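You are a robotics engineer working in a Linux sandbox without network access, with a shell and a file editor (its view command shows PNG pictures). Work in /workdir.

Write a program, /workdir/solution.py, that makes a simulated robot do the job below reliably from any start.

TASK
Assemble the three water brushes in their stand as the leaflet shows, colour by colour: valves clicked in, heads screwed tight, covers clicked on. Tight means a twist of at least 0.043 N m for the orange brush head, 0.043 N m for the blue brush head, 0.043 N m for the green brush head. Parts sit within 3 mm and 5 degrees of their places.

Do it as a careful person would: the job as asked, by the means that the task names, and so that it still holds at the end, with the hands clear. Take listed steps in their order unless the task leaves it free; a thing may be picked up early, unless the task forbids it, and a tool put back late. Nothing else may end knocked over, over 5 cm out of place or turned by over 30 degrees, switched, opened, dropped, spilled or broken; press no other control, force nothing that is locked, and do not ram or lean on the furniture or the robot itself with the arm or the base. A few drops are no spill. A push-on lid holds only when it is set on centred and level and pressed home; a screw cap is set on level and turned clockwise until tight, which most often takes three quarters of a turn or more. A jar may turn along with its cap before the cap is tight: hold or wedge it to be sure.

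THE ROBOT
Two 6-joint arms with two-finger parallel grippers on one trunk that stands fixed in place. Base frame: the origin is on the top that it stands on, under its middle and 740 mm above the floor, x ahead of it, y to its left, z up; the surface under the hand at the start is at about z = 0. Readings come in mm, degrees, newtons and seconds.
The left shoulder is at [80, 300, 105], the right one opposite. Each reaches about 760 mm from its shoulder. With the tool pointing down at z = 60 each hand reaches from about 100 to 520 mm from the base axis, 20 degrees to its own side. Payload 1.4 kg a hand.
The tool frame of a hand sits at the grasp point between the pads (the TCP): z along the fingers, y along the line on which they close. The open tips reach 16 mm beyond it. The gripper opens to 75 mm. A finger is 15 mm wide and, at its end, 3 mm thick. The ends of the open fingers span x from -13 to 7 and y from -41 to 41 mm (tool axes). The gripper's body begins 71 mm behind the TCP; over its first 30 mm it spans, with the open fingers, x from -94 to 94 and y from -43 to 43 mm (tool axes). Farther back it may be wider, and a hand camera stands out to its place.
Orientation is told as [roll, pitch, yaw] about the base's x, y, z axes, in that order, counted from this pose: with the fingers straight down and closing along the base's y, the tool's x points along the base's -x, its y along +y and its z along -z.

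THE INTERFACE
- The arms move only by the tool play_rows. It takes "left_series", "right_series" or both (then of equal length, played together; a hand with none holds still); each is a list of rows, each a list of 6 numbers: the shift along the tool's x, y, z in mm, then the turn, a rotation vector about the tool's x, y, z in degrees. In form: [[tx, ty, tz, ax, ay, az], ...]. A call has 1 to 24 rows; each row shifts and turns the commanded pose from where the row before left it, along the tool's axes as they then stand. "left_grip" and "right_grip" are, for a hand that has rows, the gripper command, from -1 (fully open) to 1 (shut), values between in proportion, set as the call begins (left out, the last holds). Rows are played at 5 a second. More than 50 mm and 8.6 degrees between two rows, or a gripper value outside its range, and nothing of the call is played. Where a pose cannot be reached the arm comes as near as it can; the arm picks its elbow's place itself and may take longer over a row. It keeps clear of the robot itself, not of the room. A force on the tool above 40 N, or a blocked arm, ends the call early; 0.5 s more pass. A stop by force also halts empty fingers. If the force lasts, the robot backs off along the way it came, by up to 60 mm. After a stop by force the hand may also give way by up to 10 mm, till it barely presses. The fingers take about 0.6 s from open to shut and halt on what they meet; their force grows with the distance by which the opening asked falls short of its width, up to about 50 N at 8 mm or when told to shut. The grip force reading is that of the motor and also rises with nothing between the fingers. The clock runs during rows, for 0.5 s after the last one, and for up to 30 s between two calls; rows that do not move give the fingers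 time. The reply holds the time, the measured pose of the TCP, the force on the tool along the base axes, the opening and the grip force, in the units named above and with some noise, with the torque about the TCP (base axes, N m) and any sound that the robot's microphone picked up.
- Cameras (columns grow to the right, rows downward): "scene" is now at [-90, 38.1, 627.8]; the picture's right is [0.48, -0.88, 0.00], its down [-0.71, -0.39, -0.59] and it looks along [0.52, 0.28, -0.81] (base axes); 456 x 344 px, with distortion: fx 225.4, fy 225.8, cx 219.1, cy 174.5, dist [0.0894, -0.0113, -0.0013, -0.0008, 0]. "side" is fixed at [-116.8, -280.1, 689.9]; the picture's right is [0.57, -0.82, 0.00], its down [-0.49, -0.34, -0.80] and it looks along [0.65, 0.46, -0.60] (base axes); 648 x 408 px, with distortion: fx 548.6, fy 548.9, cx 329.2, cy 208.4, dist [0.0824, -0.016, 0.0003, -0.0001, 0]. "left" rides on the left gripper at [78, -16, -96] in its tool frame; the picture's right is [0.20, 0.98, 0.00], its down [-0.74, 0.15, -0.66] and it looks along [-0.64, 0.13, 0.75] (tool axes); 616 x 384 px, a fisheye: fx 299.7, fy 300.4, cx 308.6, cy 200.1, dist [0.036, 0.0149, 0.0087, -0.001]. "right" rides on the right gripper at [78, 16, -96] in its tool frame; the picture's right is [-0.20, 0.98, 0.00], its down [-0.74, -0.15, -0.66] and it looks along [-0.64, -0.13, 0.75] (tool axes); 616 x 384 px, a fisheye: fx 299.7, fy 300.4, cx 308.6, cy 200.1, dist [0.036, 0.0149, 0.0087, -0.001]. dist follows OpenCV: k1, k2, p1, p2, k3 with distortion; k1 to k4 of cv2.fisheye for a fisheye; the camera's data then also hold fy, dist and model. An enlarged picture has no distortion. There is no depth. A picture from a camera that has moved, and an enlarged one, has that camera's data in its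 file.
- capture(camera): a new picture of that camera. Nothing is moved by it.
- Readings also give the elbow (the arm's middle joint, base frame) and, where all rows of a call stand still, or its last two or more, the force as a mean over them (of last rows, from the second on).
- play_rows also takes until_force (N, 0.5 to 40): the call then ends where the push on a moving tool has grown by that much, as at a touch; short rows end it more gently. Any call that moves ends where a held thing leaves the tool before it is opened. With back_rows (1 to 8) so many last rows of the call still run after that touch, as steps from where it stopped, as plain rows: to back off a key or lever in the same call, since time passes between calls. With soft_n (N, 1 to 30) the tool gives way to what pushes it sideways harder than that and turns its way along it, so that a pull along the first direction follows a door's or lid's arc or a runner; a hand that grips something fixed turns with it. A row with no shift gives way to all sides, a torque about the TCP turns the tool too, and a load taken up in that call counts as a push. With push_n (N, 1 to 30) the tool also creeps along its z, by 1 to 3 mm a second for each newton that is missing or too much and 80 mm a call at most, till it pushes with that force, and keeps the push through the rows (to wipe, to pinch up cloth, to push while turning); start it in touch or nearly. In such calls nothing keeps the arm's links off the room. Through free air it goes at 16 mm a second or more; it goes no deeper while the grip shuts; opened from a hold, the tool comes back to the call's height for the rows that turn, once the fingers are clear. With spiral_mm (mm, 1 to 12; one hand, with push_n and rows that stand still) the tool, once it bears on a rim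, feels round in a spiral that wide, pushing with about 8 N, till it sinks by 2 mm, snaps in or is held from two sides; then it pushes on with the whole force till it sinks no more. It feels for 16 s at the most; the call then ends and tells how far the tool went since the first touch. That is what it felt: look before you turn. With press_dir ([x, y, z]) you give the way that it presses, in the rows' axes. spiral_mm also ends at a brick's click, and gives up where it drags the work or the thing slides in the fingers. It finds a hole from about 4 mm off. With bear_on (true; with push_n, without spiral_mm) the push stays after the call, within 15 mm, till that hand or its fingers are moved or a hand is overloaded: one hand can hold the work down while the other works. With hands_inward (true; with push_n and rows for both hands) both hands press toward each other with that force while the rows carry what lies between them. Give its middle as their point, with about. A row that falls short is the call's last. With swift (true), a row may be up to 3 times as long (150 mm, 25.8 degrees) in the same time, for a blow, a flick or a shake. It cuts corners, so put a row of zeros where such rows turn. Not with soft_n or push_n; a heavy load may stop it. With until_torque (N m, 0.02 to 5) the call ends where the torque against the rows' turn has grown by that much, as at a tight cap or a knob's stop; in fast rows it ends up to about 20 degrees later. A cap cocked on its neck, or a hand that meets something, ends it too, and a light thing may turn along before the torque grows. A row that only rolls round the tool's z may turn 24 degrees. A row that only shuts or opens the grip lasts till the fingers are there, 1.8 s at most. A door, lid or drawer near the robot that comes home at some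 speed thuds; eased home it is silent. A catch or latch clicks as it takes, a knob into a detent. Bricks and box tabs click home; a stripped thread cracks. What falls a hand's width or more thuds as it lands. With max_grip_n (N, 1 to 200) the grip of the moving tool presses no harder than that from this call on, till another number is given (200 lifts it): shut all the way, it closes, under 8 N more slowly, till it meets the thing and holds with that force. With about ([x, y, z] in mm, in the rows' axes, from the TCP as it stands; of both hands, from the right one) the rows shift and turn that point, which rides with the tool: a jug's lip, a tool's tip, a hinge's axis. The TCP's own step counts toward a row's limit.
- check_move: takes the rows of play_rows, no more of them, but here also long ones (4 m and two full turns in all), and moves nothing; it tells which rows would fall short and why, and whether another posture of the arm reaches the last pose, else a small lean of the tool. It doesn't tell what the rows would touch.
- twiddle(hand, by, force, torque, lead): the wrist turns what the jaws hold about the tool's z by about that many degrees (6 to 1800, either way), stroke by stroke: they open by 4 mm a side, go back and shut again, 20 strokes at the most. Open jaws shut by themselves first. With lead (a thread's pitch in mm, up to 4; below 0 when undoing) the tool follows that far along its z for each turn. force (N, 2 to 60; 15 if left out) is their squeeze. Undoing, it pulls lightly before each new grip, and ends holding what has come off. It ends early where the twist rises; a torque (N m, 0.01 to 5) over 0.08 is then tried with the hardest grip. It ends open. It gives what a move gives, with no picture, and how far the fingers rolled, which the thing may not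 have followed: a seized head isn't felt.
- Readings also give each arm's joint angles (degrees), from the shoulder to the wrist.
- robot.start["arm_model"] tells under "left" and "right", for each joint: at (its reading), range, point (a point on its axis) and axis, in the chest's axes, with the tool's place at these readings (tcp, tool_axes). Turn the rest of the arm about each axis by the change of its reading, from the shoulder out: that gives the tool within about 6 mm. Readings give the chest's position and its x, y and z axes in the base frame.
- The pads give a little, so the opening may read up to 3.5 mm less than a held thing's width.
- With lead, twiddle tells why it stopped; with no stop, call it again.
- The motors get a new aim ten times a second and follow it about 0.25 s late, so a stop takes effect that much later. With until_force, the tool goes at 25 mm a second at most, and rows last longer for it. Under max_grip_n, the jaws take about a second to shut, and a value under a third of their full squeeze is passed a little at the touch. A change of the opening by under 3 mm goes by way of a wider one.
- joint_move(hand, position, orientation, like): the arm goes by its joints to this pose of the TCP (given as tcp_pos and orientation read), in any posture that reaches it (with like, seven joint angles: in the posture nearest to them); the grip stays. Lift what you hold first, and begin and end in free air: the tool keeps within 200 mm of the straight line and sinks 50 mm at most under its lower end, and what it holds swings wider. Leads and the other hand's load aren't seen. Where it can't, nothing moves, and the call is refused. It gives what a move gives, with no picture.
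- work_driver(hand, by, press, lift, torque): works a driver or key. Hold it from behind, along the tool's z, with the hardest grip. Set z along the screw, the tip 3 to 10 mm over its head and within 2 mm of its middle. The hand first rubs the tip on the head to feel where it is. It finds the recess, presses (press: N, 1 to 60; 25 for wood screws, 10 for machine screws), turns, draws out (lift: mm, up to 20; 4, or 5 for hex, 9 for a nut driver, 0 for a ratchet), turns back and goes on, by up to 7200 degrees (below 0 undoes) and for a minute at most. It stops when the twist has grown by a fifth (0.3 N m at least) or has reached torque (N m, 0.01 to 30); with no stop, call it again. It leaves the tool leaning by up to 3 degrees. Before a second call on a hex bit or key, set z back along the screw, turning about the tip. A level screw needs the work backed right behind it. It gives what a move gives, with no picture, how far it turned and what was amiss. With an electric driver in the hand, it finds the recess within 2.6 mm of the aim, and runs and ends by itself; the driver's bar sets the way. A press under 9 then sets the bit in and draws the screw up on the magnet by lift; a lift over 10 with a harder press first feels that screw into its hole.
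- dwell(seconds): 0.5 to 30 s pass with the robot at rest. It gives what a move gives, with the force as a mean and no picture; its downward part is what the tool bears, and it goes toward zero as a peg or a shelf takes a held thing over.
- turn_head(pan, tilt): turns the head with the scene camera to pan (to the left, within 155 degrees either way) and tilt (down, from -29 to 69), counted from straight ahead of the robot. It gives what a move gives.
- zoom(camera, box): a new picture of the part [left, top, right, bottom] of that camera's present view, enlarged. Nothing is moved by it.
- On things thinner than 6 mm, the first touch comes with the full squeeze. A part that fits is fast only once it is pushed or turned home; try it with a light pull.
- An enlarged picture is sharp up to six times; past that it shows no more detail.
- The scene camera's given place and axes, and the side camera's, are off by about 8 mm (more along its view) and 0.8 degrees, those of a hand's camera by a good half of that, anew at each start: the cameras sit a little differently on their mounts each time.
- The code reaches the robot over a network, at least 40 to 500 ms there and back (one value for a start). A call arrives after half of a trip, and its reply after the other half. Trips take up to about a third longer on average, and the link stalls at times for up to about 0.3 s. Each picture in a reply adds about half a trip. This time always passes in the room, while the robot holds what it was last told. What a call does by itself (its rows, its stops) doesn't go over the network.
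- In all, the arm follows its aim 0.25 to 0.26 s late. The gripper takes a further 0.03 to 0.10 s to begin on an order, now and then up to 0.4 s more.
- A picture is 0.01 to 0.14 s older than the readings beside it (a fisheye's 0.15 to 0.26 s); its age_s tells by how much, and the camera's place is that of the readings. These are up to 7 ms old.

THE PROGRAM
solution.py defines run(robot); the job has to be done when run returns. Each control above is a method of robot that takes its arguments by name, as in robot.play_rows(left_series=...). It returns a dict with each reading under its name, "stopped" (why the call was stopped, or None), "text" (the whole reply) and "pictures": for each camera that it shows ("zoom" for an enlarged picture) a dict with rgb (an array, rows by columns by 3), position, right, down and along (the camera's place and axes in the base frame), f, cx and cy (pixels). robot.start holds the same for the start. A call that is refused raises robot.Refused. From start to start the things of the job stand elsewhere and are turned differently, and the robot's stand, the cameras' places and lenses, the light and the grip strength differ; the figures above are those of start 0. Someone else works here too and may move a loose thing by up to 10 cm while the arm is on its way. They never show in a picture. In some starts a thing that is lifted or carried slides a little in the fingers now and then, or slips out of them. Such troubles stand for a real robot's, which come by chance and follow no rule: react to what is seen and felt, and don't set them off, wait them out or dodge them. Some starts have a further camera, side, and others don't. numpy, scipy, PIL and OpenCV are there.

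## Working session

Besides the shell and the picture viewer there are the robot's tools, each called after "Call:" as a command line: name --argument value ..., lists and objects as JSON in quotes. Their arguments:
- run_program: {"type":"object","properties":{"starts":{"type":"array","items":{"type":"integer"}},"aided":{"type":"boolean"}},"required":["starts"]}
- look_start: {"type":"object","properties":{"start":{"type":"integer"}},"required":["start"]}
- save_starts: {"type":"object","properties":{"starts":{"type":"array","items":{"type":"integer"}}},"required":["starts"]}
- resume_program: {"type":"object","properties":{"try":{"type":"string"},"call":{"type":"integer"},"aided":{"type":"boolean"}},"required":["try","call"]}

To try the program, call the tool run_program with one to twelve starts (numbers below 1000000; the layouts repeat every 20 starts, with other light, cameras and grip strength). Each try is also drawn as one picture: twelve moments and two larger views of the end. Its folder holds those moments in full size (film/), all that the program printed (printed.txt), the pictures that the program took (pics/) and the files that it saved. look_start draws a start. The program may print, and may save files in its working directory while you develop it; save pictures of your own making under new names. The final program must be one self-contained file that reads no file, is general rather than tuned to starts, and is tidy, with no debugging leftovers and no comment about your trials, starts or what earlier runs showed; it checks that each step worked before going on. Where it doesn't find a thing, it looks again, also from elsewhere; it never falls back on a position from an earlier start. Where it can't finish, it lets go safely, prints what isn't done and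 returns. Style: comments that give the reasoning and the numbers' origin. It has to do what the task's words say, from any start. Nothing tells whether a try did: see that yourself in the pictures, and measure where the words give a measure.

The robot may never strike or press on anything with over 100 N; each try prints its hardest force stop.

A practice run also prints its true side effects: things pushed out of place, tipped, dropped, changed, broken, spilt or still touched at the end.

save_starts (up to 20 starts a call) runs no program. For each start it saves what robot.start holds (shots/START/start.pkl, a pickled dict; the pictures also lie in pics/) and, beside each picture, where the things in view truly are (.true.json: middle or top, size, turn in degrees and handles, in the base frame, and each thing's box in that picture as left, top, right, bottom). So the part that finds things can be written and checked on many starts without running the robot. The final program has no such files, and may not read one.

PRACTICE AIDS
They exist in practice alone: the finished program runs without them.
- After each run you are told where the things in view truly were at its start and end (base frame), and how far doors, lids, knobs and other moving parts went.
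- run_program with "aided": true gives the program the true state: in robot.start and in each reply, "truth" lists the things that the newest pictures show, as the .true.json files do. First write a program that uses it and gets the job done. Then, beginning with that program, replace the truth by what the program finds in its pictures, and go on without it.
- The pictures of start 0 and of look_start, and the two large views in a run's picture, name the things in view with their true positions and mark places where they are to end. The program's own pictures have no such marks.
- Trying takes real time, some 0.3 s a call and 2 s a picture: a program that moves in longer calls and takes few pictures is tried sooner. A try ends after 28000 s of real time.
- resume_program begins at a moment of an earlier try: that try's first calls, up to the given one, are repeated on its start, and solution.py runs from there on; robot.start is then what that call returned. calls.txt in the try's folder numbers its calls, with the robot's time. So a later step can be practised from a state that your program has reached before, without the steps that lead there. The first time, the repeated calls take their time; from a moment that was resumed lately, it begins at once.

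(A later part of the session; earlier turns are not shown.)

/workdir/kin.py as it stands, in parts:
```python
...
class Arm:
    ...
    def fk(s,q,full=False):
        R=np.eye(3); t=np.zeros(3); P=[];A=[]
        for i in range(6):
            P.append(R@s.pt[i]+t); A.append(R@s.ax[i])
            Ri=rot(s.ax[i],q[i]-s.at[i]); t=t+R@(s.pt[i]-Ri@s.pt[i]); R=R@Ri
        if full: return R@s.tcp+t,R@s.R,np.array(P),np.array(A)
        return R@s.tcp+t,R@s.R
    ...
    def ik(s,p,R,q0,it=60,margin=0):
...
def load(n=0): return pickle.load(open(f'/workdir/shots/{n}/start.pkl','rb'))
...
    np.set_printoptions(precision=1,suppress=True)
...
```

View /workdir/v/a.png

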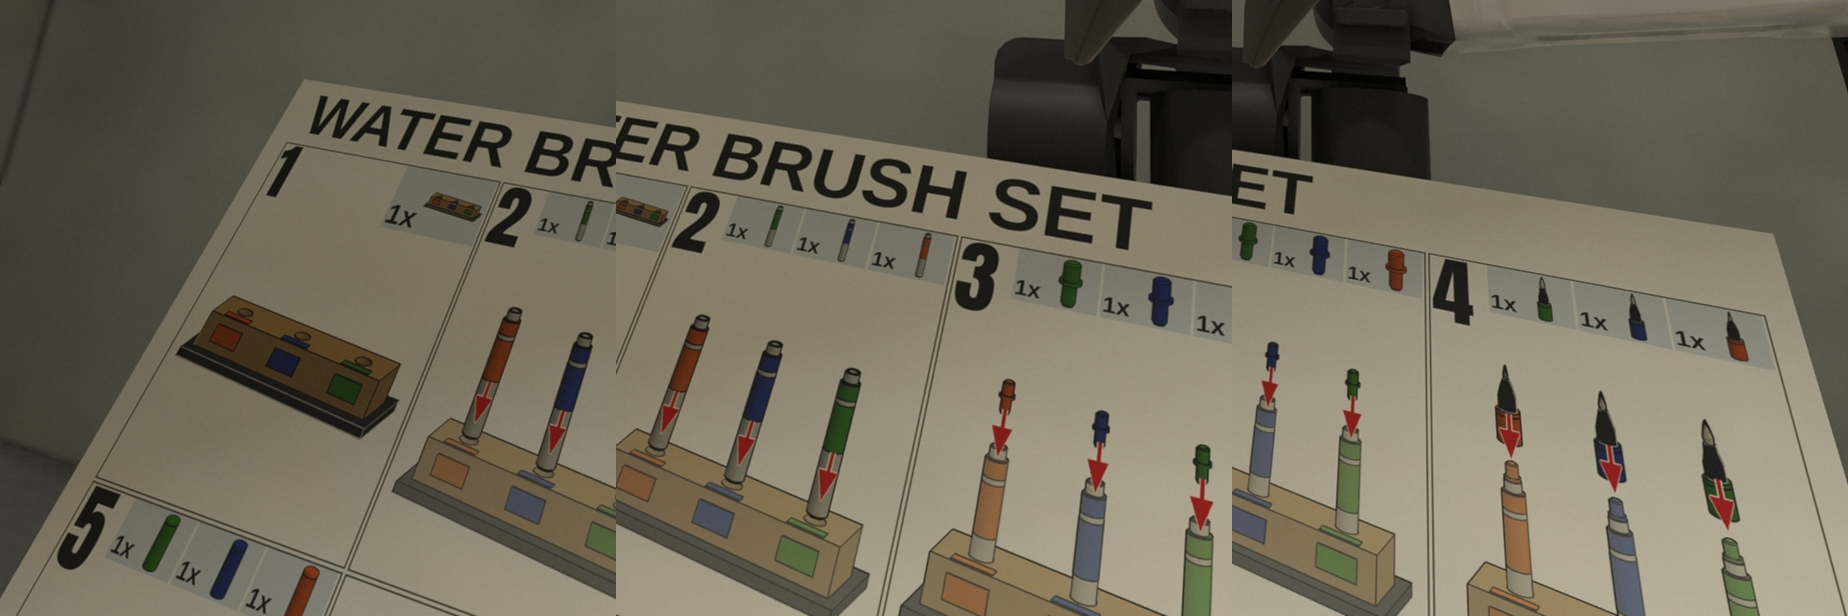

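```bash
cd /workdir; cat > t1.py <<'EOF'
from kin import *
np.set_printoptions(precision=1,suppress=True)
d=load(0); a=Arm(d); C=d['pictures']['side']['position']
p=np.array([400,50,330.]); v=(p-C)/np.linalg.norm(p-C)
u=np.cross(v,[0,0,1]); u/=np.linalg.norm(u); w=np.cross(v,u)
for name in ['y+','y-','x+','x-']:
  for ang in range(0,360,30):
    z=np.cos(np.radians(ang))*u+np.sin(np.radians(ang))*w
    s=1 if name[1]=='+' else -1
    if name[0]=='y': y=s*v; x=np.cross(y,z)
    else: x=s*v; y=np.cross(z,x)
    R=np.c_[x,y,z]; q,e=a.ik(p,R,[30,10,70,30,90,0])
    if e<1: print(name,ang,R2ori(R),q)
EOF
python3 t1.py
```

```text
y+ 0 [-90.  -59.6  32.6] [ 20.  -13.1 115.6 -12.5  52.6  30.4]
y+ 30 [-49.6 -48.3 -16.2] [19.3  9.7 66.7 53.  42.8  3.1]
y+ 330 [-130.4  -48.3   81.3] [ 27.9 -11.8 140.2 -64.6  78.1  39.9]
x+ 0 [  90.   -30.4 -147.4] [ 30.8 -20.3 124.2 -13.9  63.4 -59.6]
x+ 30 [  60.   -30.4 -147.4] [ 25.4  -3.9  84.6  44.9  47.7 -81.7]
x+ 330 [ 120.   -30.4 -147.4] [ 41.4 -11.1 142.2 -66.6  90.2 -56. ]
x- 30 [-60.   30.4  32.6] [14.6  4.8 84.8 43.4 39.2 88.3]
```

```bash
cd /workdir; cat > solution.py <<'EOF'
import numpy as np, cv2
def show(r):
    print(r['time_s'],r['stopped'],r['left_tcp_pos'],r['left_orientation'],r['left_contact_force'],r['left_wrist_torque'],r['left_opening'],r['left_gripper_force'],r['left_joint angles'])
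def run(robot):
    r=robot.play_rows(left_series=[[0,0,-30,0,0,0]]); show(r)
    r=robot.joint_move(hand='left', position=[400,50,330], orientation=[-90,-59.6,32.6]); show(r)
    r=robot.zoom(camera='side', box=[200,60,400,230])
    r=robot.joint_move(hand='left', position=[400,50,330], orientation=[90,-30.4,-147.4]); show(r)
    r=robot.zoom(camera='side', box=[200,60,400,230])
    r=robot.zoom(camera='left', box=[180,100,420,300])
    r=robot.play_rows(left_series=[[0,0,0,0,0,0]]*4,left_grip=0.6); show(r)
    r=robot.zoom(camera='side', box=[200,60,400,230])
    r=robot.zoom(camera='left', box=[230,100,390,260])
    r=robot.play_rows(left_series=[[0,0,0,0,0,0]]*4,left_grip=1); show(r)
    r=robot.zoom(camera='left', box=[230,100,390,260])
    r=robot.joint_move(hand='left', position=[400,50,330], orientation=[-90,-59.6,32.6]); show(r)
    r=robot.zoom(camera='side', box=[200,60,400,230])
EOF
```

```text
(no output)
```

Call:
run_program --starts '[0]'

```text
start 0: the program ran to its end; ended at 11 s after 13 calls; force stops 0; side effects: none; picture: runs/006_start0/film.png
truly, at the start (base frame, mm): orange brush barrel middle [721.0, 189.0, 22.0], turned 90.0 degrees; blue brush barrel middle [721.0, 129.0, 22.0], turned 90.0 degrees; green brush barrel middle [721.0, 249.0, 22.0], turned 90.0 degrees; orange brush valve middle [335.0, 130.0, 22.0], turned 180.0 degrees; orange brush head middle [270.0, 250.0, 39.0], turned 180.0 degrees; orange bristle cover middle [205.0, 190.0, 33.0], turned 180.0 degrees; blue brush valve middle [335.0, 250.0, 22.0], turned 180.0 degrees; blue brush head middle [270.0, 190.0, 40.0], turned 180.0 degrees; blue bristle cover middle [205.0, 130.0, 33.0], turned 180.0 degrees; green brush valve middle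 [335.0, 190.0, 22.0], turned 180.0 degrees; green brush head middle [270.0, 130.0, 42.0], turned 180.0 degrees; green bristle cover middle [205.0, 250.0, 33.0], turned 180.0 degrees; water brush stand middle [485.0, 180.0, 29.0], turned 180.0 degrees; brush project board middle [485.0, 160.0, 12.0], turned 180.0 degrees; water brush leaflet middle [538.0, -149.0, 133.0], turned 178.0 degrees
truly, at the end (base frame, mm): orange brush barrel middle [721.0, 189.0, 22.0], turned 90.0 degrees; blue brush barrel middle [721.0, 129.0, 22.0], turned 90.0 degrees; green brush barrel middle [721.0, 249.0, 22.0], turned 90.0 degrees; orange brush valve middle [335.0, 130.0, 22.0], turned 180.0 degrees; orange brush head middle [270.0, 250.0, 39.0], turned 180.0 degrees; orange bristle cover middle [205.0, 190.0, 33.0], turned 180.0 degrees; blue brush valve middle [335.0, 250.0, 22.0], turned 180.0 degrees; blue brush head middle [270.0, 190.0, 40.0], turned 180.0 degrees; blue bristle cover middle [205.0, 130.0, 33.0], turned 180.0 degrees; green brush valve middle [335.0, 190.0, 22.0], turned 180.0 degrees; green brush head middle [270.0, 130.0, 42.0], turned 180.0 degrees; green bristle cover middle [205.0, 250.0, 33.0], turned 180.0 degrees; water brush leaflet middle [538.0, -149.0, 133.0], turned 178.0 degrees; water brush stand middle [485.0, 180.0, 29.0], turned 180.0 degrees; brush project board middle [485.0, 160.0, 12.0], turned 180.0 degrees
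0.9 None [397.9, 295.9, 144.2] [-0.4, 0.3, 0.0] [-0.9, 0.1, -1.8] [-0.03, 0.0, -0.01] 74.9 0.0 [0.4, 25.8, 0.0, 68.6, 86.0, 89.6, 0.4]
2.4 None [402.0, 50.2, 331.3] [-90.4, -59.9, 33.5] [1.8, -0.8, 1.0] [-0.03, -0.05, 0.01] 74.9 0.1 [20.1, -13.0, 0.0, 115.3, -12.5, 53.2, 30.2]
4.2 None [401.0, 49.9, 328.6] [89.9, -30.8, -147.7] [1.4, 0.0, -1.3] [-0.07, 0.01, -0.04] 74.9 0.1 [30.5, -20.1, 0.0, 124.1, -13.9, 62.7, -59.3]
6.7 None [400.9, 50.0, 328.5] [89.7, -30.5, -147.2] [0.1, -0.4, 0.3] [0.01, -0.04, 0.01] 15.2 0.1 [30.7, -20.2, 0.0, 124.1, -13.6, 63.3, -59.6]
9.0 None [400.5, 49.5, 328.5] [89.7, -30.5, -147.3] [-0.1, -0.2, 0.4] [-0.02, -0.04, -0.01] 0.0 35.5 [30.8, -20.2, 0.0, 124.1, -13.6, 63.4, -59.6]
10.8 None [399.6, 49.5, 329.4] [-89.9, -59.7, 32.8] [-1.8, 1.0, -2.2] [0.01, -0.08, 0.01] 0.0 36.2 [20.2, -13.3, 0.0, 115.7, -12.4, 53.1, 30.2]
```

```bash
cd /workdir; cat > grid.py <<'EOF'
import cv2,numpy as np,json
from kin import *
def pinproj(c,P):
    P=np.atleast_2d(P)-c['position']; z=P@c['along']
    return np.c_[c['f']*(P@c['right'])/z+c['cx'],c['f']*(P@c['down'])/z+c['cy']]
EOF
python3 -c "
from grid import *
import glob
p=sorted(glob.glob('runs/*'))[-1]+'/pics/'
fs=sorted(glob.glob(p+'*zoom.png')); print(fs)
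out=[]
for f,o,pl in [(fs[0],[-90,-59.6,32.6],0),(fs[6],[-90,-59.6,32.6],0),(fs[1],[90,-30.4,-147.4],1),(fs[3],[90,-30.4,-147.4],1)]:
    im=cv2.imread(f); im=(255*(im/255.)**0.6).astype(np.uint8); c=json.load(open(f[:-3]+'json')); R=ori2R(o)
    for a in range(-100,101,20):
        for z in range(-200,41,20):
            t=np.zeros(3); t[pl]=a; t[2]=z
            u=pinproj(c,R@t+[400,50,330])[0]; cv2.circle(im,tuple(int(x) for x in u),2 if (a or z) else 4,(0,0,255) if a%100==0 or z%100==0 else (0,255,255),-1)
    out.append(im)
cv2.imwrite('v/a.png',np.vstack([np.hstack(out[:2]),np.hstack(out[2:])]))
cv2.imwrite('v/b.png',np.hstack([(255*(cv2.imread(fs[i])/255.)**0.6).astype(np.uint8) for i in (2,4,5)]))
"
```

```text
['runs/006_start0/pics/003_zoom.png', 'runs/006_start0/pics/005_zoom.png', 'runs/006_start0/pics/006_zoom.png', 'runs/006_start0/pics/009_zoom.png', 'runs/006_start0/pics/010_zoom.png', 'runs/006_start0/pics/012_zoom.png', 'runs/006_start0/pics/014_zoom.png']
```

View /workdir/v/a.png

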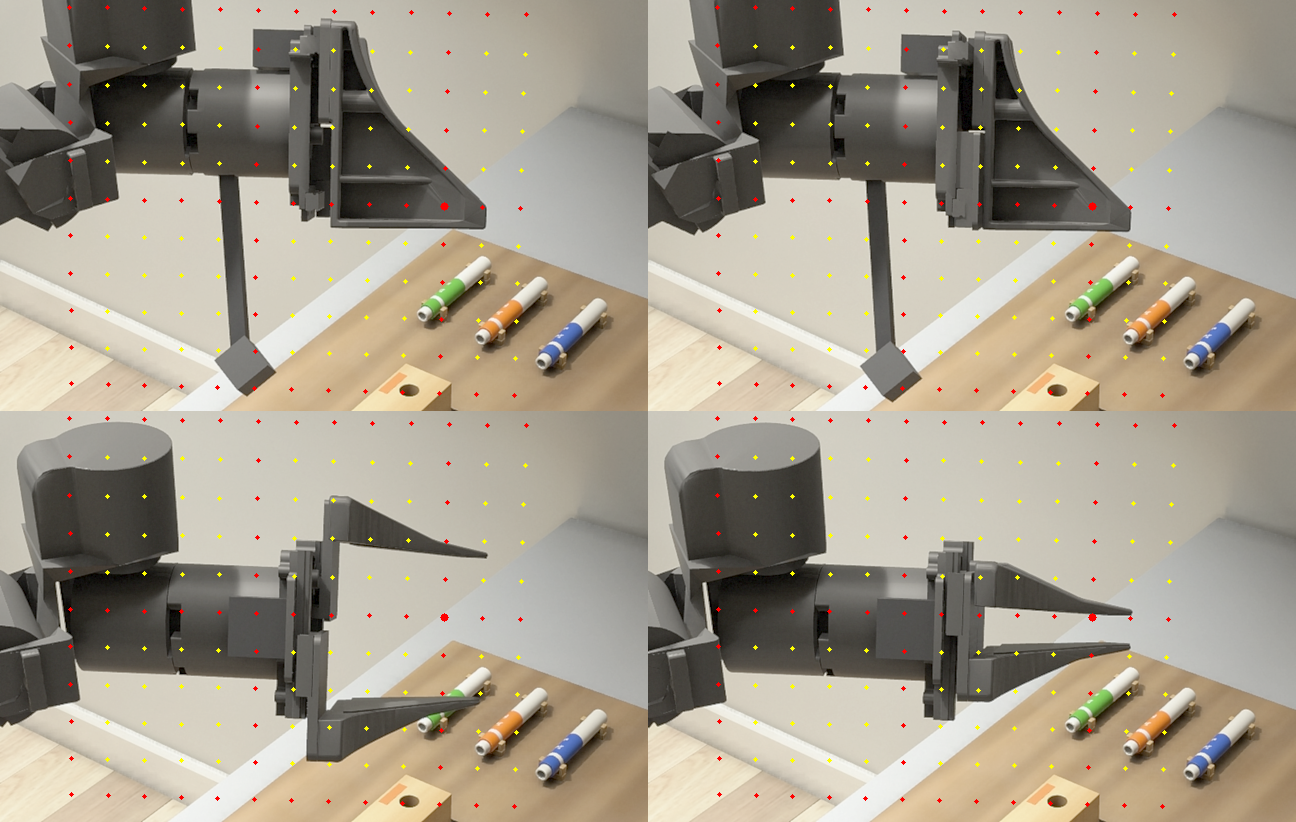

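View /workdir/v/b.png

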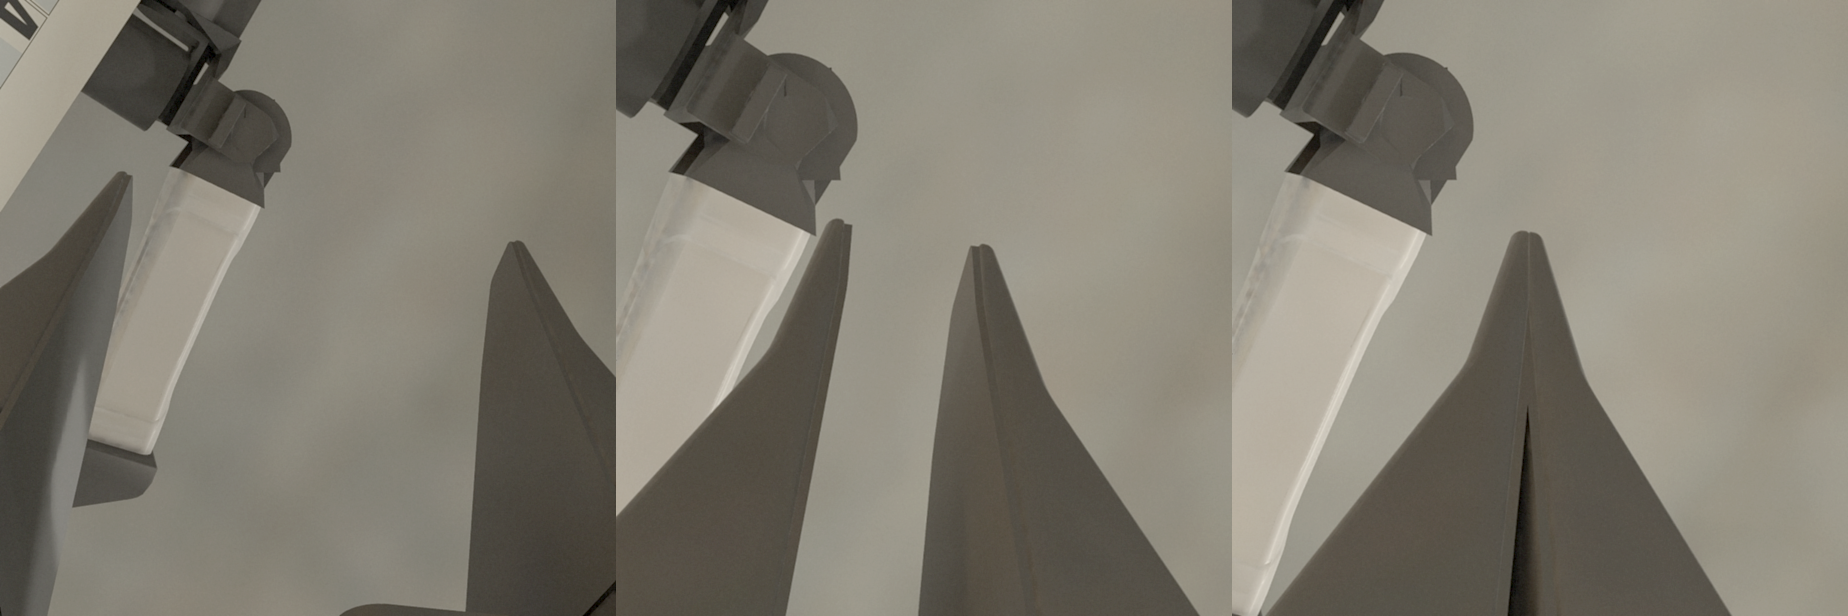

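```bash
cd /workdir; cat > lib0.py <<'EOF'
import numpy as np, cv2, pickle
from scipy.spatial.transform import Rotation as Rot
np.set_printoptions(precision=2,suppress=True,linewidth=200)
R0=np.diag([-1.,1,-1])
def ori2R(o): return Rot.from_euler('xyz',o,degrees=True).as_matrix()@R0
def R2ori(R): return Rot.from_matrix(R@R0).as_euler('xyz',degrees=True)
def rv(v): return Rot.from_rotvec(v,degrees=True).as_matrix()
def vr(R): return Rot.from_matrix(R).as_rotvec(degrees=True)
def toolR(az,pitch,roll=0):
    "tool z at azimuth az, pitch below the horizontal; roll 0 = camera below"
    return rv([0,0,az])@rv([0,pitch-90,0])@R0@rv([0,0,roll])
def camR(c): return np.c_[c['right'],c['down'],c['along']]
def project(c,P):
    X=(np.atleast_2d(P)-c['position'])@camR(c)
    x=X[:,:2]/X[:,2:]
    if c.get('model')=='fisheye':
        rr=np.hypot(X[:,0],X[:,1])+1e-9; t=np.arctan2(rr,X[:,2]); k=c['dist']
        x=X[:,:2]/rr[:,None]*(t*(1+k[0]*t**2+k[1]*t**4+k[2]*t**6+k[3]*t**8))[:,None]
    elif c.get('model')=='radial':
        k=c['dist']; r2=(x**2).sum(1); x=x*(1+k[0]*r2+k[1]*r2**2)[:,None]
    return x*[c['f'],c.get('fy',c['f'])]+[c['cx'],c['cy']]
class Bot:
    def __init__(s,robot):
        s.robot=robot; s.r=robot.start; s.log=[]
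        s.cam=dict(robot.start['pictures']['left']) if 'left' in robot.start['pictures'] else None
    def upd(s,r,tag=''):
        s.r=r
        extra=[l for l in r['text'].split('\n') if not l.startswith(('time_s','left_','right_','chest','head pan','left joints allow'))]
        print(tag,r['time_s'],r['stopped'] or '',r['left_tcp_pos'],r['left_orientation'],'F',r['left_contact_force'],r['left_wrist_torque'],'g',r['left_opening'],r['left_gripper_force'],'q',[r['left_joint angles'][i] for i in (0,1,3,4,5,6)],' | '.join(extra)[:300])
        return r
    @property
    def p(s): return np.array(s.r['left_tcp_pos'])
    @property
    def R(s): return ori2R(s.r['left_orientation'])
    def jm(s,p,R,**k): return s.upd(s.robot.joint_move(hand='left',position=[float(x) for x in p],orientation=[float(x) for x in R2ori(R)],**k),'jm')
    def rows(s,rows,tag='rows',**k): return s.upd(s.robot.play_rows(left_series=np.array(rows,float).tolist(),**k),tag)
    def lin(s,p,R=None,step=25,turn=6,settle=1,**k):
        p0,Ra=s.p,s.R; R=Ra if R is None else R; w=vr(Ra.T@R); p=np.array(p,float)
        n=int(max(1,np.ceil(np.linalg.norm(p-p0)/step),np.ceil(np.linalg.norm(w)/turn)))
        rows=[np.r_[(Ra@rv(w*i/n)).T@(p-p0)/n,w/n] for i in range(n)]+[np.zeros(6)]*settle
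        for i in range(0,len(rows),24): r=s.rows(rows[i:i+24],'lin',**k)
        return r
    def grip(s,mm,n=3,**k): return s.rows([np.zeros(6)]*n,'grip',left_grip=float(np.clip(1-mm/37.5,-1,1)),**k)
    def snap(s,cam='left',tag=''):
        r=s.robot.capture(camera=cam); c=r['pictures'][cam]; s.keep(c,tag,cam)
        if cam=='left': s.cam=c
        return c
    def keep(s,c,tag,cam):
        s.log.append(dict(c,tag=tag,cam=cam,r={k:v for k,v in s.r.items() if k not in('pictures','text','arm_model')}))
    def zoom(s,c,P,half,cam='left',tag=''):
        u=project(c,P)[0]; h,w=c['rgb'].shape[:2]
        u=np.clip(u,[half,half],[w-half,h-half])
        r=s.robot.zoom(camera=cam,box=[int(u[0]-half),int(u[1]-half),int(u[0]+half),int(u[1]+half)])
        z=r['pictures']['zoom']; s.keep(z,tag,cam); return z
    def save(s): pickle.dump(s.log,open('log.pkl','wb'))
EOF
cat > mk.sh <<'EOF'
#!/bin/bash
cat "$@" > /workdir/solution.py
EOF
chmod +x mk.sh
cat > e1.py <<'EOF'
def run(robot):
    b=Bot(robot)
    b.lin(b.p+[0,0,30])
    views=[((300,190,130),toolR(-20,80),[(270,190,40),(270,130,40),(270,250,40),(335,190,28)]),
           ((250,190,110),toolR(-20,80),[(205,190,35),(270,190,40)]),
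           ((365,190,100),toolR(-10,80),[(335,190,28)]),
           ((460,185,110),toolR(-10,75),[(425,180,49),(485,180,49)]),
           ((580,185,110),toolR(-10,60),[(545,180,49),(575,180,49)]),
           ((700,249,90),toolR(0,35),[(680,249,22),(740,249,22)]),
           ((680,189,130),toolR(0,42),[(680,189,22),(740,189,22)]),
           ]
    for p,R,Ps in views:
        try: b.jm(p,R)
        except robot.Refused as e: print(e); continue
        b.rows([np.zeros(6)])
        c=b.snap()
        for P in Ps: b.zoom(c,P,60,tag=str(P))
    b.save()
EOF
./mk.sh lib0.py e1.py
```

```text
(no output)
```

Call:
run_program --starts '[0]'

```text
start 0: the program ran to its end; ended at 23 s after 37 calls; force stops 0; side effects: none; picture: runs/007_start0/film.png
truly, at the start (base frame, mm): orange brush barrel middle [721.0, 189.0, 22.0], turned 90.0 degrees; blue brush barrel middle [721.0, 129.0, 22.0], turned 90.0 degrees; green brush barrel middle [721.0, 249.0, 22.0], turned 90.0 degrees; orange brush valve middle [335.0, 130.0, 22.0], turned 180.0 degrees; orange brush head middle [270.0, 250.0, 39.0], turned 180.0 degrees; orange bristle cover middle [205.0, 190.0, 33.0], turned 180.0 degrees; blue brush valve middle [335.0, 250.0, 22.0], turned 180.0 degrees; blue brush head middle [270.0, 190.0, 40.0], turned 180.0 degrees; blue bristle cover middle [205.0, 130.0, 33.0], turned 180.0 degrees; green brush valve middle [335.0, 190.0, 22.0], turned 180.0 degrees; green brush head middle [270.0, 130.0, 42.0], turned 180.0 degrees; green bristle cover middle [205.0, 250.0, 33.0], turned 180.0 degrees; water brush stand middle [485.0, 180.0, 29.0], turned 180.0 degrees; brush project board middle [485.0, 160.0, 12.0], turned 180.0 degrees; water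 brush leaflet middle [538.0, -149.0, 133.0], turned 178.0 degrees
truly, at the end (base frame, mm): orange brush barrel middle [721.0, 189.0, 22.0], turned 90.0 degrees; blue brush barrel middle [721.0, 129.0, 22.0], turned 90.0 degrees; green brush barrel middle [721.0, 249.0, 22.0], turned 90.0 degrees; orange brush valve middle [335.0, 130.0, 22.0], turned 180.0 degrees; orange brush head middle [270.0, 250.0, 39.0], turned 180.0 degrees; orange bristle cover middle [205.0, 190.0, 33.0], turned 180.0 degrees; blue brush valve middle [335.0, 250.0, 22.0], turned 180.0 degrees; blue brush head middle [270.0, 190.0, 40.0], turned 180.0 degrees; blue bristle cover middle [205.0, 130.0, 33.0], turned 180.0 degrees; green brush valve middle [335.0, 190.0, 22.0], turned 180.0 degrees; green brush head middle [270.0, 130.0, 42.0], turned 180.0 degrees; green bristle cover middle [205.0, 250.0, 33.0], turned 180.0 degrees; water brush leaflet middle [538.0, -149.0, 133.0], turned 178.0 degrees; water brush stand middle [485.0, 180.0, 29.0], turned 180.0 degrees; brush project board middle [485.0, 160.0, 12.0], turned 180.0 degrees
lin 1.3  [397.4, 296.5, 143.2] [-0.4, 0.6, 0.1] F [-3.5, -0.2, -2.8] [-0.03, 0.0, 0.01] g 74.9 0.0 q [0.3, 25.8, 68.7, 86.0, 89.6, 0.4] 
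jm 2.6  [300.5, 189.0, 128.9] [-0.2, -9.8, -20.2] F [1.9, -1.2, 1.2] [-0.04, 0.05, 0.0] g 74.9 0.1 q [24.5, -1.1, 103.9, 67.4, 90.6, 4.2] 
rows 3.5  [300.4, 189.1, 128.8] [-0.2, -9.8, -20.1] F [1.8, -0.7, 0.1] [-0.03, 0.04, -0.02] g 74.9 0.1 q [24.4, -1.1, 103.9, 67.4, 90.5, 4.2] 
jm 6.0  [250.1, 189.7, 110.9] [-0.4, -9.6, -20.1] F [2.1, 0.7, 1.1] [0.02, 0.02, -0.01] g 74.9 0.1 q [29.2, -10.7, 116.6, 64.6, 91.1, 9.0] 
rows 6.9  [250.0, 189.8, 110.8] [-0.4, -9.5, -20.1] F [-0.1, -0.4, 0.4] [0.01, 0.03, -0.01] g 74.9 0.0 q [29.2, -10.7, 116.6, 64.6, 91.1, 9.0] 
jm 9.0  [363.6, 188.7, 101.4] [-0.1, -10.1, -10.2] F [-2.9, 1.2, -1.1] [-0.06, 0.01, -0.08] g 74.9 0.1 q [19.7, 11.5, 96.4, 62.1, 91.6, 9.4] 
rows 9.9  [363.8, 188.9, 101.5] [-0.2, -10.2, -10.1] F [-0.7, 0.2, -0.4] [0.0, -0.02, -0.01] g 74.9 0.2 q [19.6, 11.4, 96.4, 62.1, 91.5, 9.3] 
jm 11.8  [459.2, 183.6, 112.2] [0.0, -15.4, -10.2] F [-4.0, 1.4, -2.0] [-0.02, -0.08, 0.0] g 74.9 0.1 q [16.2, 27.8, 72.1, 64.8, 91.6, 5.8] 
rows 12.7  [459.2, 183.4, 112.4] [0.0, -15.4, -10.2] F [-1.9, 0.6, -1.0] [-0.03, -0.01, 0.0] g 74.9 0.1 q [16.3, 27.8, 72.1, 64.8, 91.6, 5.8] 
jm 14.8  [579.3, 183.3, 113.5] [-0.1, -30.3, -10.0] F [-7.5, 1.2, -2.9] [-0.02, -0.08, 0.07] g 74.9 0.1 q [12.9, 43.2, 50.0, 56.4, 91.4, 2.5] 
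rows 15.7  [579.5, 183.5, 114.2] [0.0, -30.4, -10.0] F [-0.1, -0.4, 0.2] [-0.03, -0.01, 0.03] g 74.9 0.1 q [12.9, 43.2, 50.0, 56.4, 91.5, 2.5] 
jm 17.7  [699.6, 249.1, 94.6] [-0.3, -55.0, -0.1] F [2.6, -0.6, 0.5] [0.0, 0.06, 0.01] g 74.9 0.1 q [5.4, 48.8, 57.4, 18.9, 94.1, 3.0] 
rows 18.6  [700.0, 248.9, 93.5] [-0.3, -55.2, 0.1] F [0.6, -0.3, 0.7] [0.0, 0.03, -0.06] g 74.9 0.0 q [5.5, 48.7, 57.8, 18.4, 94.3, 3.2] 
jm 20.8  [680.5, 188.5, 133.5] [-0.3, -48.4, -0.2] F [-1.2, 0.0, -0.3] [-0.03, -0.03, -0.08] g 74.9 0.0 q [11.9, 57.3, 28.2, 46.6, 98.4, 7.8] 
rows 21.6  [680.6, 188.3, 133.3] [-0.3, -48.4, -0.3] F [-3.1, 1.4, -1.3] [-0.01, -0.03, -0.04] g 74.9 0.1 q [11.9, 57.4, 28.2, 46.6, 98.4, 7.8]
```

```bash
cd /workdir; ls runs/007_start0; cat > mont.py <<'EOF'
import sys,pickle,glob,cv2,numpy as np
def lastrun(k=1): return sorted(glob.glob('/workdir/runs/*'),key=lambda s:int(s.split('/')[-1].split('_')[0]))[-k]
def rundir(n): return glob.glob(f'/workdir/runs/{int(n):03d}_*')[0]
def mont(ims,cols,size,path='/workdir/v/a.png',labels=None):
    out=[]
    for i,im in enumerate(ims):
        h,w=im.shape[:2]; s=min(size[0]/w,size[1]/h); t=np.zeros((size[1],size[0],3),np.uint8)
        im=cv2.resize(im,(int(w*s),int(h*s)),interpolation=cv2.INTER_AREA if s<1 else cv2.INTER_CUBIC); t[:im.shape[0],:im.shape[1]]=im
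        if labels: cv2.putText(t,str(labels[i]),(4,14),0,0.45,(0,255,255),1)
        out.append(t)
    while len(out)%cols: out.append(np.zeros_like(out[0]))
    cv2.imwrite(path,np.vstack([np.hstack(out[i:i+cols]) for i in range(0,len(out),cols)]))
if __name__=='__main__':
    L=pickle.load(open(rundir(sys.argv[1])+'/log.pkl','rb'))
    if len(sys.argv)==2:
        for i,c in enumerate(L): print(i,c['cam'],c['tag'],c['rgb'].shape,c['f'])
    else:
        idx=eval(sys.argv[2]); cols=int(sys.argv[3]); size=eval(sys.argv[4])
        mont([np.ascontiguousarray(L[i]['rgb'][::-1,::-1,::-1] if L[i]['cam']=='left' else L[i]['rgb'][:,:,::-1]) for i in idx],cols,size,labels=[f"{i} {L[i]['tag']}" for i in idx])
EOF
python3 mont.py 7;  python3 mont.py 7 "[1,6,9,11,14,20]" 3 "(616,616)"
```

```text
calls.txt
film
film.png
log.pkl
pics
printed.txt
solution.py
0 left  (384, 616, 3) 299.7
1 left (270, 190, 40) (616, 616, 3) 1221.2
2 left (270, 130, 40) (616, 616, 3) 1082.2
3 left (270, 250, 40) (616, 616, 3) 1073.0
4 left (335, 190, 28) (616, 616, 3) 1392.7
5 left  (384, 616, 3) 299.7
6 left (205, 190, 35) (616, 616, 3) 1214.8
7 left (270, 190, 40) (616, 616, 3) 1418.5
8 left  (384, 616, 3) 299.7
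9 left (335, 190, 28) (616, 616, 3) 1215.8
10 left  (384, 616, 3) 299.7
11 left (425, 180, 49) (616, 616, 3) 1221.2
12 left (485, 180, 49) (616, 616, 3) 1433.2
13 left  (384, 616, 3) 299.7
14 left (545, 180, 49) (616, 616, 3) 1215.8
15 left (575, 180, 49) (616, 616, 3) 1245.5
16 left  (384, 616, 3) 299.7
17 left (680, 249, 22) (616, 616, 3) 1179.4
18 left (740, 249, 22) (616, 616, 3) 1212.6
19 left  (384, 616, 3) 299.7
20 left (680, 189, 22) (616, 616, 3) 1184.5
21 left (740, 189, 22) (616, 616, 3) 1208.4
```

View /workdir/v/a.png

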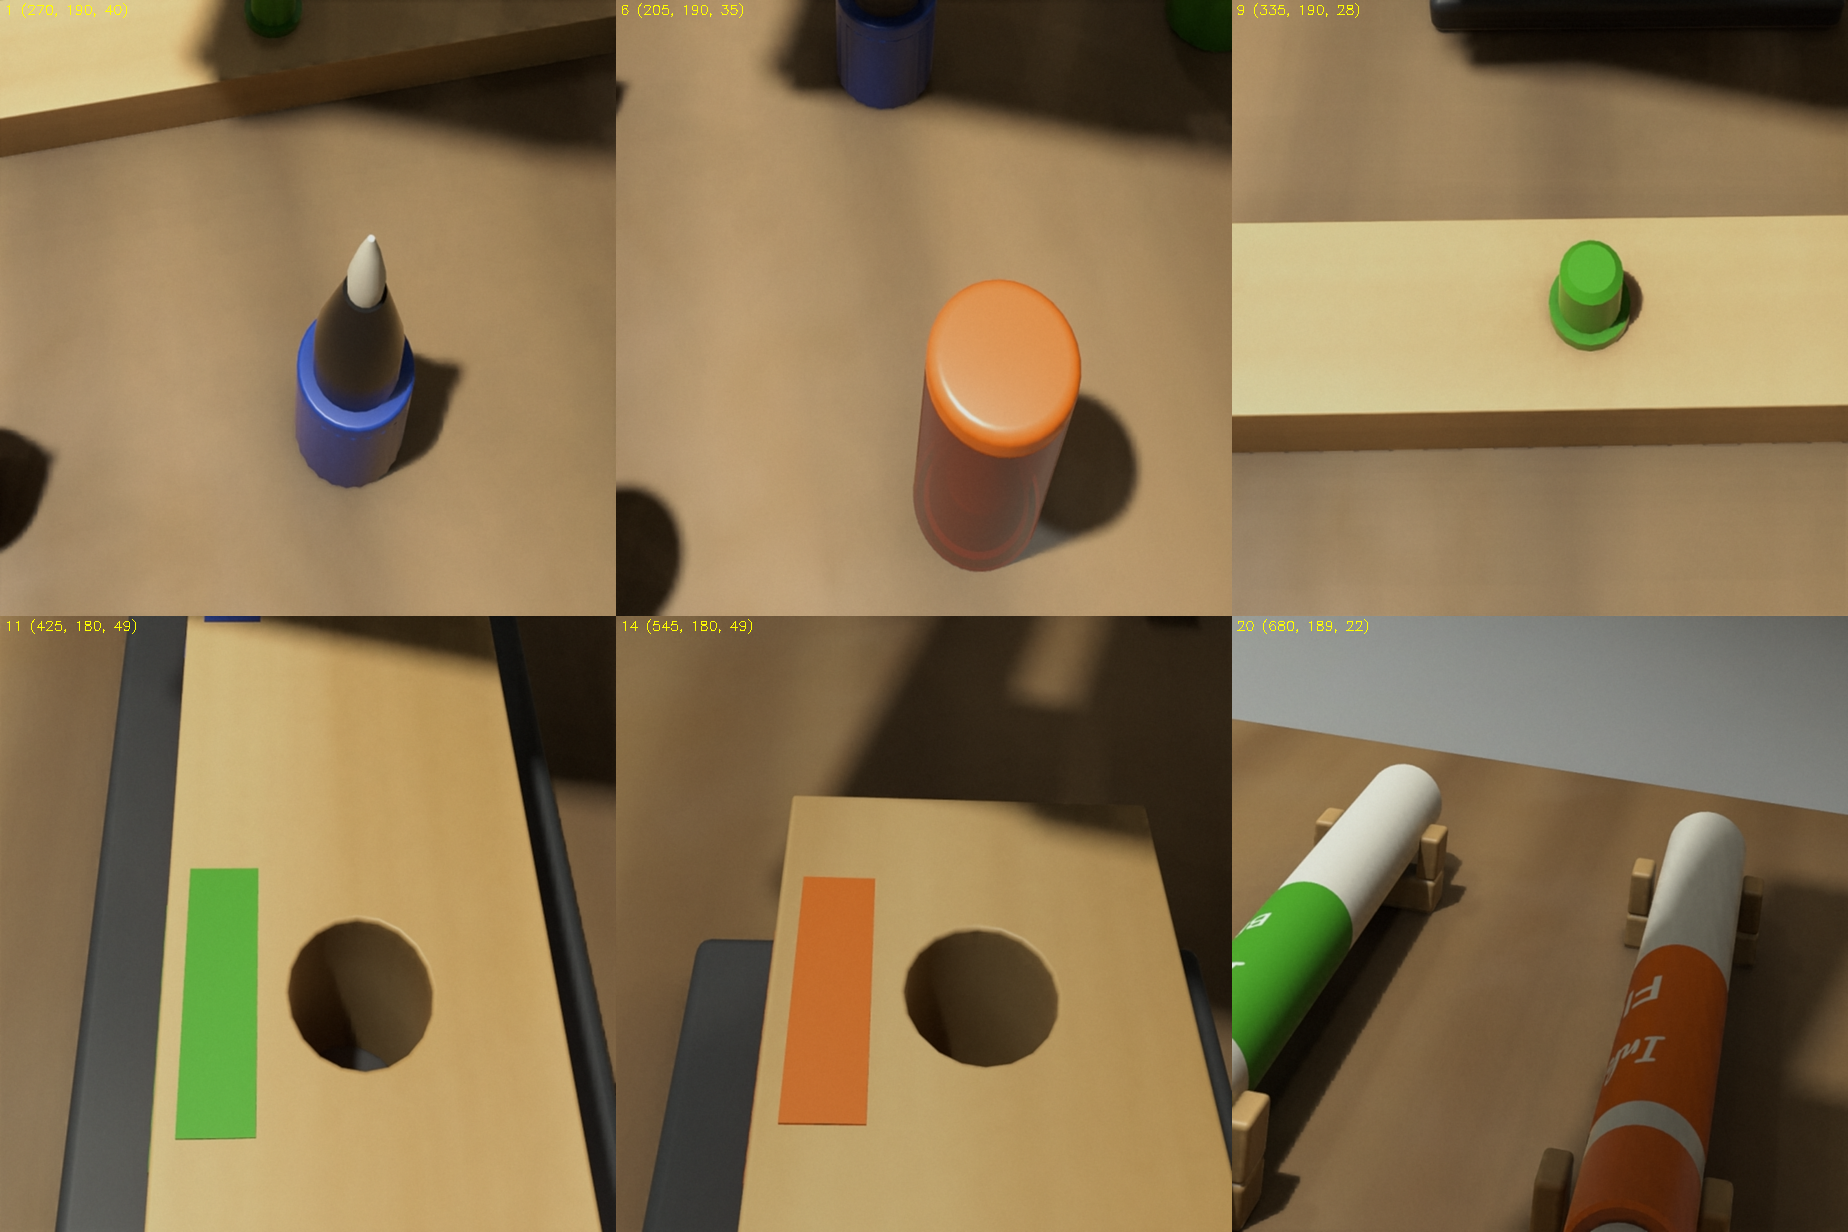

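```bash
cd /workdir; cat > t1.py <<'EOF'
from kin import *
from lib0 import toolR
a=Arm(load(0))
for p,az,ph in [((270,270,45),-70,42),((205,275,45),-90,42),((335,275,40),-70,42),((500,245,50),-70,42),((500,245,50),-50,42),((630,215,70),-10,45),((640,280,45),-40,42)]:
    R=toolR(az,ph); q,e=a.ik(np.array(p,float),R,[0,10,100,40,60,-40]); print(p,az,ph,q,round(e,1),a.fk(q,True)[2][3:5].ravel())
EOF
python3 t1.py
```

```text
(270, 270, 45) -70 42 [-18.17 -14.97 141.43  51.52  42.04 -87.28] 0.0 [235.25 357.58 262.93 275.21 370.77 190.29]
(205, 275, 45) -90 42 [ -25.37  -12.27  141.15   76.56   47.83 -118.  ] 26.2 [233.71 382.43 256.1  237.15 384.14 172.24]
(335, 275, 40) -70 42 [-14.63  -0.64 130.67  44.04  42.28 -82.  ] 0.0 [295.32 361.46 257.58 340.73 373.39 187.98]
(500, 245, 50) -70 42 [ -4.67  28.62  91.71  43.31  44.22 -67.73] 0.0 [446.94 331.7  264.97 505.49 336.57 205.01]
(500, 245, 50) -50 42 [ -2.57  19.13 107.82  19.03  53.84 -41.16] 0.0 [398.05 315.2  255.28 472.15 318.6  215.98]
(630, 215, 70) -10 45 [ 8.23 39.54 72.82 22.65 88.75 -1.25] 0.0 [492.97 237.47 271.02 572.45 226.06 246.55]
(640, 280, 45) -40 42 [ -4.55  47.29  64.95  29.39  58.58 -33.37] 0.0 [522.03 336.81 246.97 598.72 342.99 213.4 ]
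```

```bash
cd /workdir; cat > e1.py <<'EOF'
def run(robot):
    b=Bot(robot)
    b.lin(b.p+[0,0,30])
    views=[((275,275,50),toolR(-70,44),[(270,250,25),(270,250,55)]),
           ((215,280,50),toolR(-70,44),[(205,250,33)]),
           ((335,275,45),toolR(-70,44),[(335,250,28)]),
           ((485,235,55),toolR(-70,44),[(485,200,35),(425,200,35),(545,200,35)]),
           ((650,265,45),toolR(-35,42),[(675,249,22),(720,249,22)]),
           ((680,249,70),toolR(0,40),[(675,249,22)]),
           ]
    for p,R,Ps in views:
        p=np.array(p,float)
        try: b.jm(p+[0,0,80],R)
        except robot.Refused as e: print(e); continue
        b.lin(p,R)
        c=b.snap()
        for P in Ps: b.zoom(c,P,60,tag=str(P))
        b.lin(p+[0,0,80],R)
    b.save()
EOF
./mk.sh lib0.py e1.py
```

```text
(no output)
```

Call:
run_program --starts '[0]'

```text
start 0: the program ran to its end; ended at 34 s after 35 calls; force stops 0; side effects: none; picture: runs/008_start0/film.png
truly, at the start (base frame, mm): orange brush barrel middle [721.0, 189.0, 22.0], turned 90.0 degrees; blue brush barrel middle [721.0, 129.0, 22.0], turned 90.0 degrees; green brush barrel middle [721.0, 249.0, 22.0], turned 90.0 degrees; orange brush valve middle [335.0, 130.0, 22.0], turned 180.0 degrees; orange brush head middle [270.0, 250.0, 39.0], turned 180.0 degrees; orange bristle cover middle [205.0, 190.0, 33.0], turned 180.0 degrees; blue brush valve middle [335.0, 250.0, 22.0], turned 180.0 degrees; blue brush head middle [270.0, 190.0, 40.0], turned 180.0 degrees; blue bristle cover middle [205.0, 130.0, 33.0], turned 180.0 degrees; green brush valve middle [335.0, 190.0, 22.0], turned 180.0 degrees; green brush head middle [270.0, 130.0, 42.0], turned 180.0 degrees; green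 bristle cover middle [205.0, 250.0, 33.0], turned 180.0 degrees; water brush stand middle [485.0, 180.0, 29.0], turned 180.0 degrees; brush project board middle [485.0, 160.0, 12.0], turned 180.0 degrees; water brush leaflet middle [538.0, -149.0, 133.0], turned 178.0 degrees
truly, at the end (base frame, mm): orange brush barrel middle [721.0, 189.0, 22.0], turned 90.0 degrees; blue brush barrel middle [721.0, 129.0, 22.0], turned 90.0 degrees; green brush barrel middle [721.0, 249.0, 22.0], turned 90.0 degrees; orange brush valve middle [335.0, 130.0, 22.0], turned 180.0 degrees; orange brush head middle [270.0, 250.0, 39.0], turned 180.0 degrees; orange bristle cover middle [205.0, 190.0, 33.0], turned 180.0 degrees; blue brush valve middle [335.0, 250.0, 22.0], turned 180.0 degrees; blue brush head middle [270.0, 190.0, 40.0], turned 180.0 degrees; blue bristle cover middle [205.0, 130.0, 33.0], turned 180.0 degrees; green brush valve middle [335.0, 190.0, 22.0], turned 180.0 degrees; green brush head middle [270.0, 130.0, 42.0], turned 180.0 degrees; green bristle cover middle [205.0, 250.0, 33.0], turned 180.0 degrees; water brush leaflet middle [538.0, -149.0, 133.0], turned 178.0 degrees; water brush stand middle [485.0, 180.0, 29.0], turned 180.0 degrees; brush project board middle [485.0, 160.0, 12.0], turned 180.0 degrees
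74.9 0.1 q [-17.6, -17.8, 122.6, 73.3, 44.2, -86.9] 
lin 4.5  [276.4, 275.7, 51.0] [1.2, -46.0, -70.7] F [0.3, 0.2, 0.4] [0.0, 0.03, -0.01] g 74.9 0.1 q [-17.7, -14.8, 139.1, 52.4, 44.1, -86.5] 
lin 7.0  [275.8, 274.6, 127.1] [-0.9, -45.9, -69.2] F [-0.5, -0.7, -0.1] [0.02, 0.04, 0.01] g 74.9 0.1 q [-17.5, -17.5, 123.2, 72.2, 44.1, -86.2] 
jm 8.1  [216.2, 280.5, 130.7] [-0.2, -45.9, -69.8] F [1.6, -1.0, -1.0] [0.0, -0.05, 0.04] g 74.9 0.0 q [-26.9, -27.4, 128.4, 86.1, 44.6, -99.7] 
lin 9.8  [214.2, 279.6, 50.9] [0.1, -45.8, -70.1] F [-0.3, -0.4, 0.2] [0.02, 0.01, 0.01] g 74.9 0.0 q [-26.9, -25.6, 145.8, 66.8, 44.6, -100.0] 
lin 12.1  [213.5, 280.3, 126.0] [-0.4, -46.2, -69.6] F [1.4, -1.3, -1.2] [0.04, -0.01, -0.01] g 74.9 0.1 q [-27.6, -27.7, 129.8, 85.9, 44.4, -100.7] 
jm 13.3  [334.6, 275.9, 125.2] [0.4, -46.0, -69.9] F [-1.7, -0.8, -0.5] [0.05, 0.01, 0.01] g 74.9 0.1 q [-13.8, -6.7, 115.3, 64.2, 44.4, -80.4] 
lin 14.9  [335.2, 275.5, 46.3] [-0.3, -45.9, -70.0] F [0.0, 0.1, 0.0] [0.0, 0.03, 0.03] g 74.9 0.1 q [-13.6, -1.3, 128.9, 46.3, 44.4, -81.1] 
lin 17.3  [334.0, 274.3, 121.0] [-0.5, -46.0, -69.9] F [-0.9, 0.4, -1.1] [-0.03, -0.05, -0.01] g 74.9 0.0 q [-13.4, -5.9, 115.5, 64.2, 44.4, -80.9] 
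jm 18.6  [484.8, 235.8, 136.7] [0.2, -46.4, -70.4] F [-5.4, -1.6, -2.1] [0.0, -0.02, -0.05] g 74.9 0.2 q [-3.0, 22.4, 80.3, 60.3, 46.1, -66.4] 
lin 20.2  [484.6, 234.3, 56.6] [0.3, -46.3, -70.1] F [-0.3, 0.2, 0.6] [-0.05, -0.04, 0.0] g 74.9 0.0 q [-2.7, 24.5, 95.8, 42.2, 46.4, -65.7] 
lin 23.1  [485.7, 235.0, 128.1] [-1.1, -45.3, -69.1] F [0.0, 0.3, -1.7] [-0.02, -0.02, 0.02] g 74.9 0.0 q [-2.6, 23.4, 80.4, 59.9, 47.1, -65.6] 
jm 24.4  [649.1, 264.4, 127.2] [0.1, -48.2, -35.2] F [-8.4, -0.1, -2.7] [0.0, -0.06, -0.05] g 74.9 0.0 q [-2.1, 47.3, 46.9, 44.1, 63.2, -26.9] 
lin 26.1  [651.9, 266.9, 51.3] [0.3, -48.5, -35.3] F [1.6, -0.3, 1.9] [-0.02, 0.1, 0.01] g 74.9 0.1 q [-2.4, 47.5, 63.9, 26.6, 63.1, -27.0] 
lin 28.5  [649.2, 263.9, 117.8] [-0.2, -47.8, -34.7] F [-1.5, 1.2, -1.0] [-0.02, -0.03, -0.03] g 74.9 0.0 q [-2.0, 47.4, 48.7, 42.7, 63.5, -26.6] 
jm 29.6  [679.2, 247.4, 150.4] [0.0, -50.0, -0.5] F [-9.8, 1.4, -2.8] [-0.05, -0.05, -0.11] g 74.9 0.0 q [5.7, 50.0, 39.1, 41.1, 94.0, 3.3] 
lin 31.3  [679.9, 249.6, 66.8] [0.2, -49.8, 0.0] F [2.1, -0.2, 0.6] [-0.01, 0.03, -0.06] g 74.9 0.2 q [5.6, 48.0, 61.6, 20.7, 94.4, 3.6] 
lin 33.6  [680.4, 249.3, 155.1] [0.0, -50.5, 0.1] F [-3.6, 0.2, -1.0] [0.02, -0.02, -0.01] g 74.9 0.0 q [5.6, 50.0, 38.2, 41.3, 94.4, 3.6]
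```

```bash
cd /workdir; python3 mont.py 8;  python3 mont.py 8 "[1,2,4,6,12,15]" 3 "(616,616)"
```

```text
0 left  (384, 616, 3) 299.7
1 left (270, 250, 25) (616, 616, 3) 1428.8
2 left (270, 250, 55) (616, 616, 3) 1474.6
3 left  (384, 616, 3) 299.7
4 left (205, 250, 33) (616, 616, 3) 1440.7
5 left  (384, 616, 3) 299.7
6 left (335, 250, 28) (616, 616, 3) 1459.0
7 left  (384, 616, 3) 299.7
8 left (485, 200, 35) (616, 616, 3) 1451.3
9 left (425, 200, 35) (616, 616, 3) 1125.5
10 left (545, 200, 35) (616, 616, 3) 1424.4
11 left  (384, 616, 3) 299.7
12 left (675, 249, 22) (616, 616, 3) 1445.3
13 left (720, 249, 22) (616, 616, 3) 1449.8
14 left  (384, 616, 3) 299.7
15 left (675, 249, 22) (616, 616, 3) 1299.5
```

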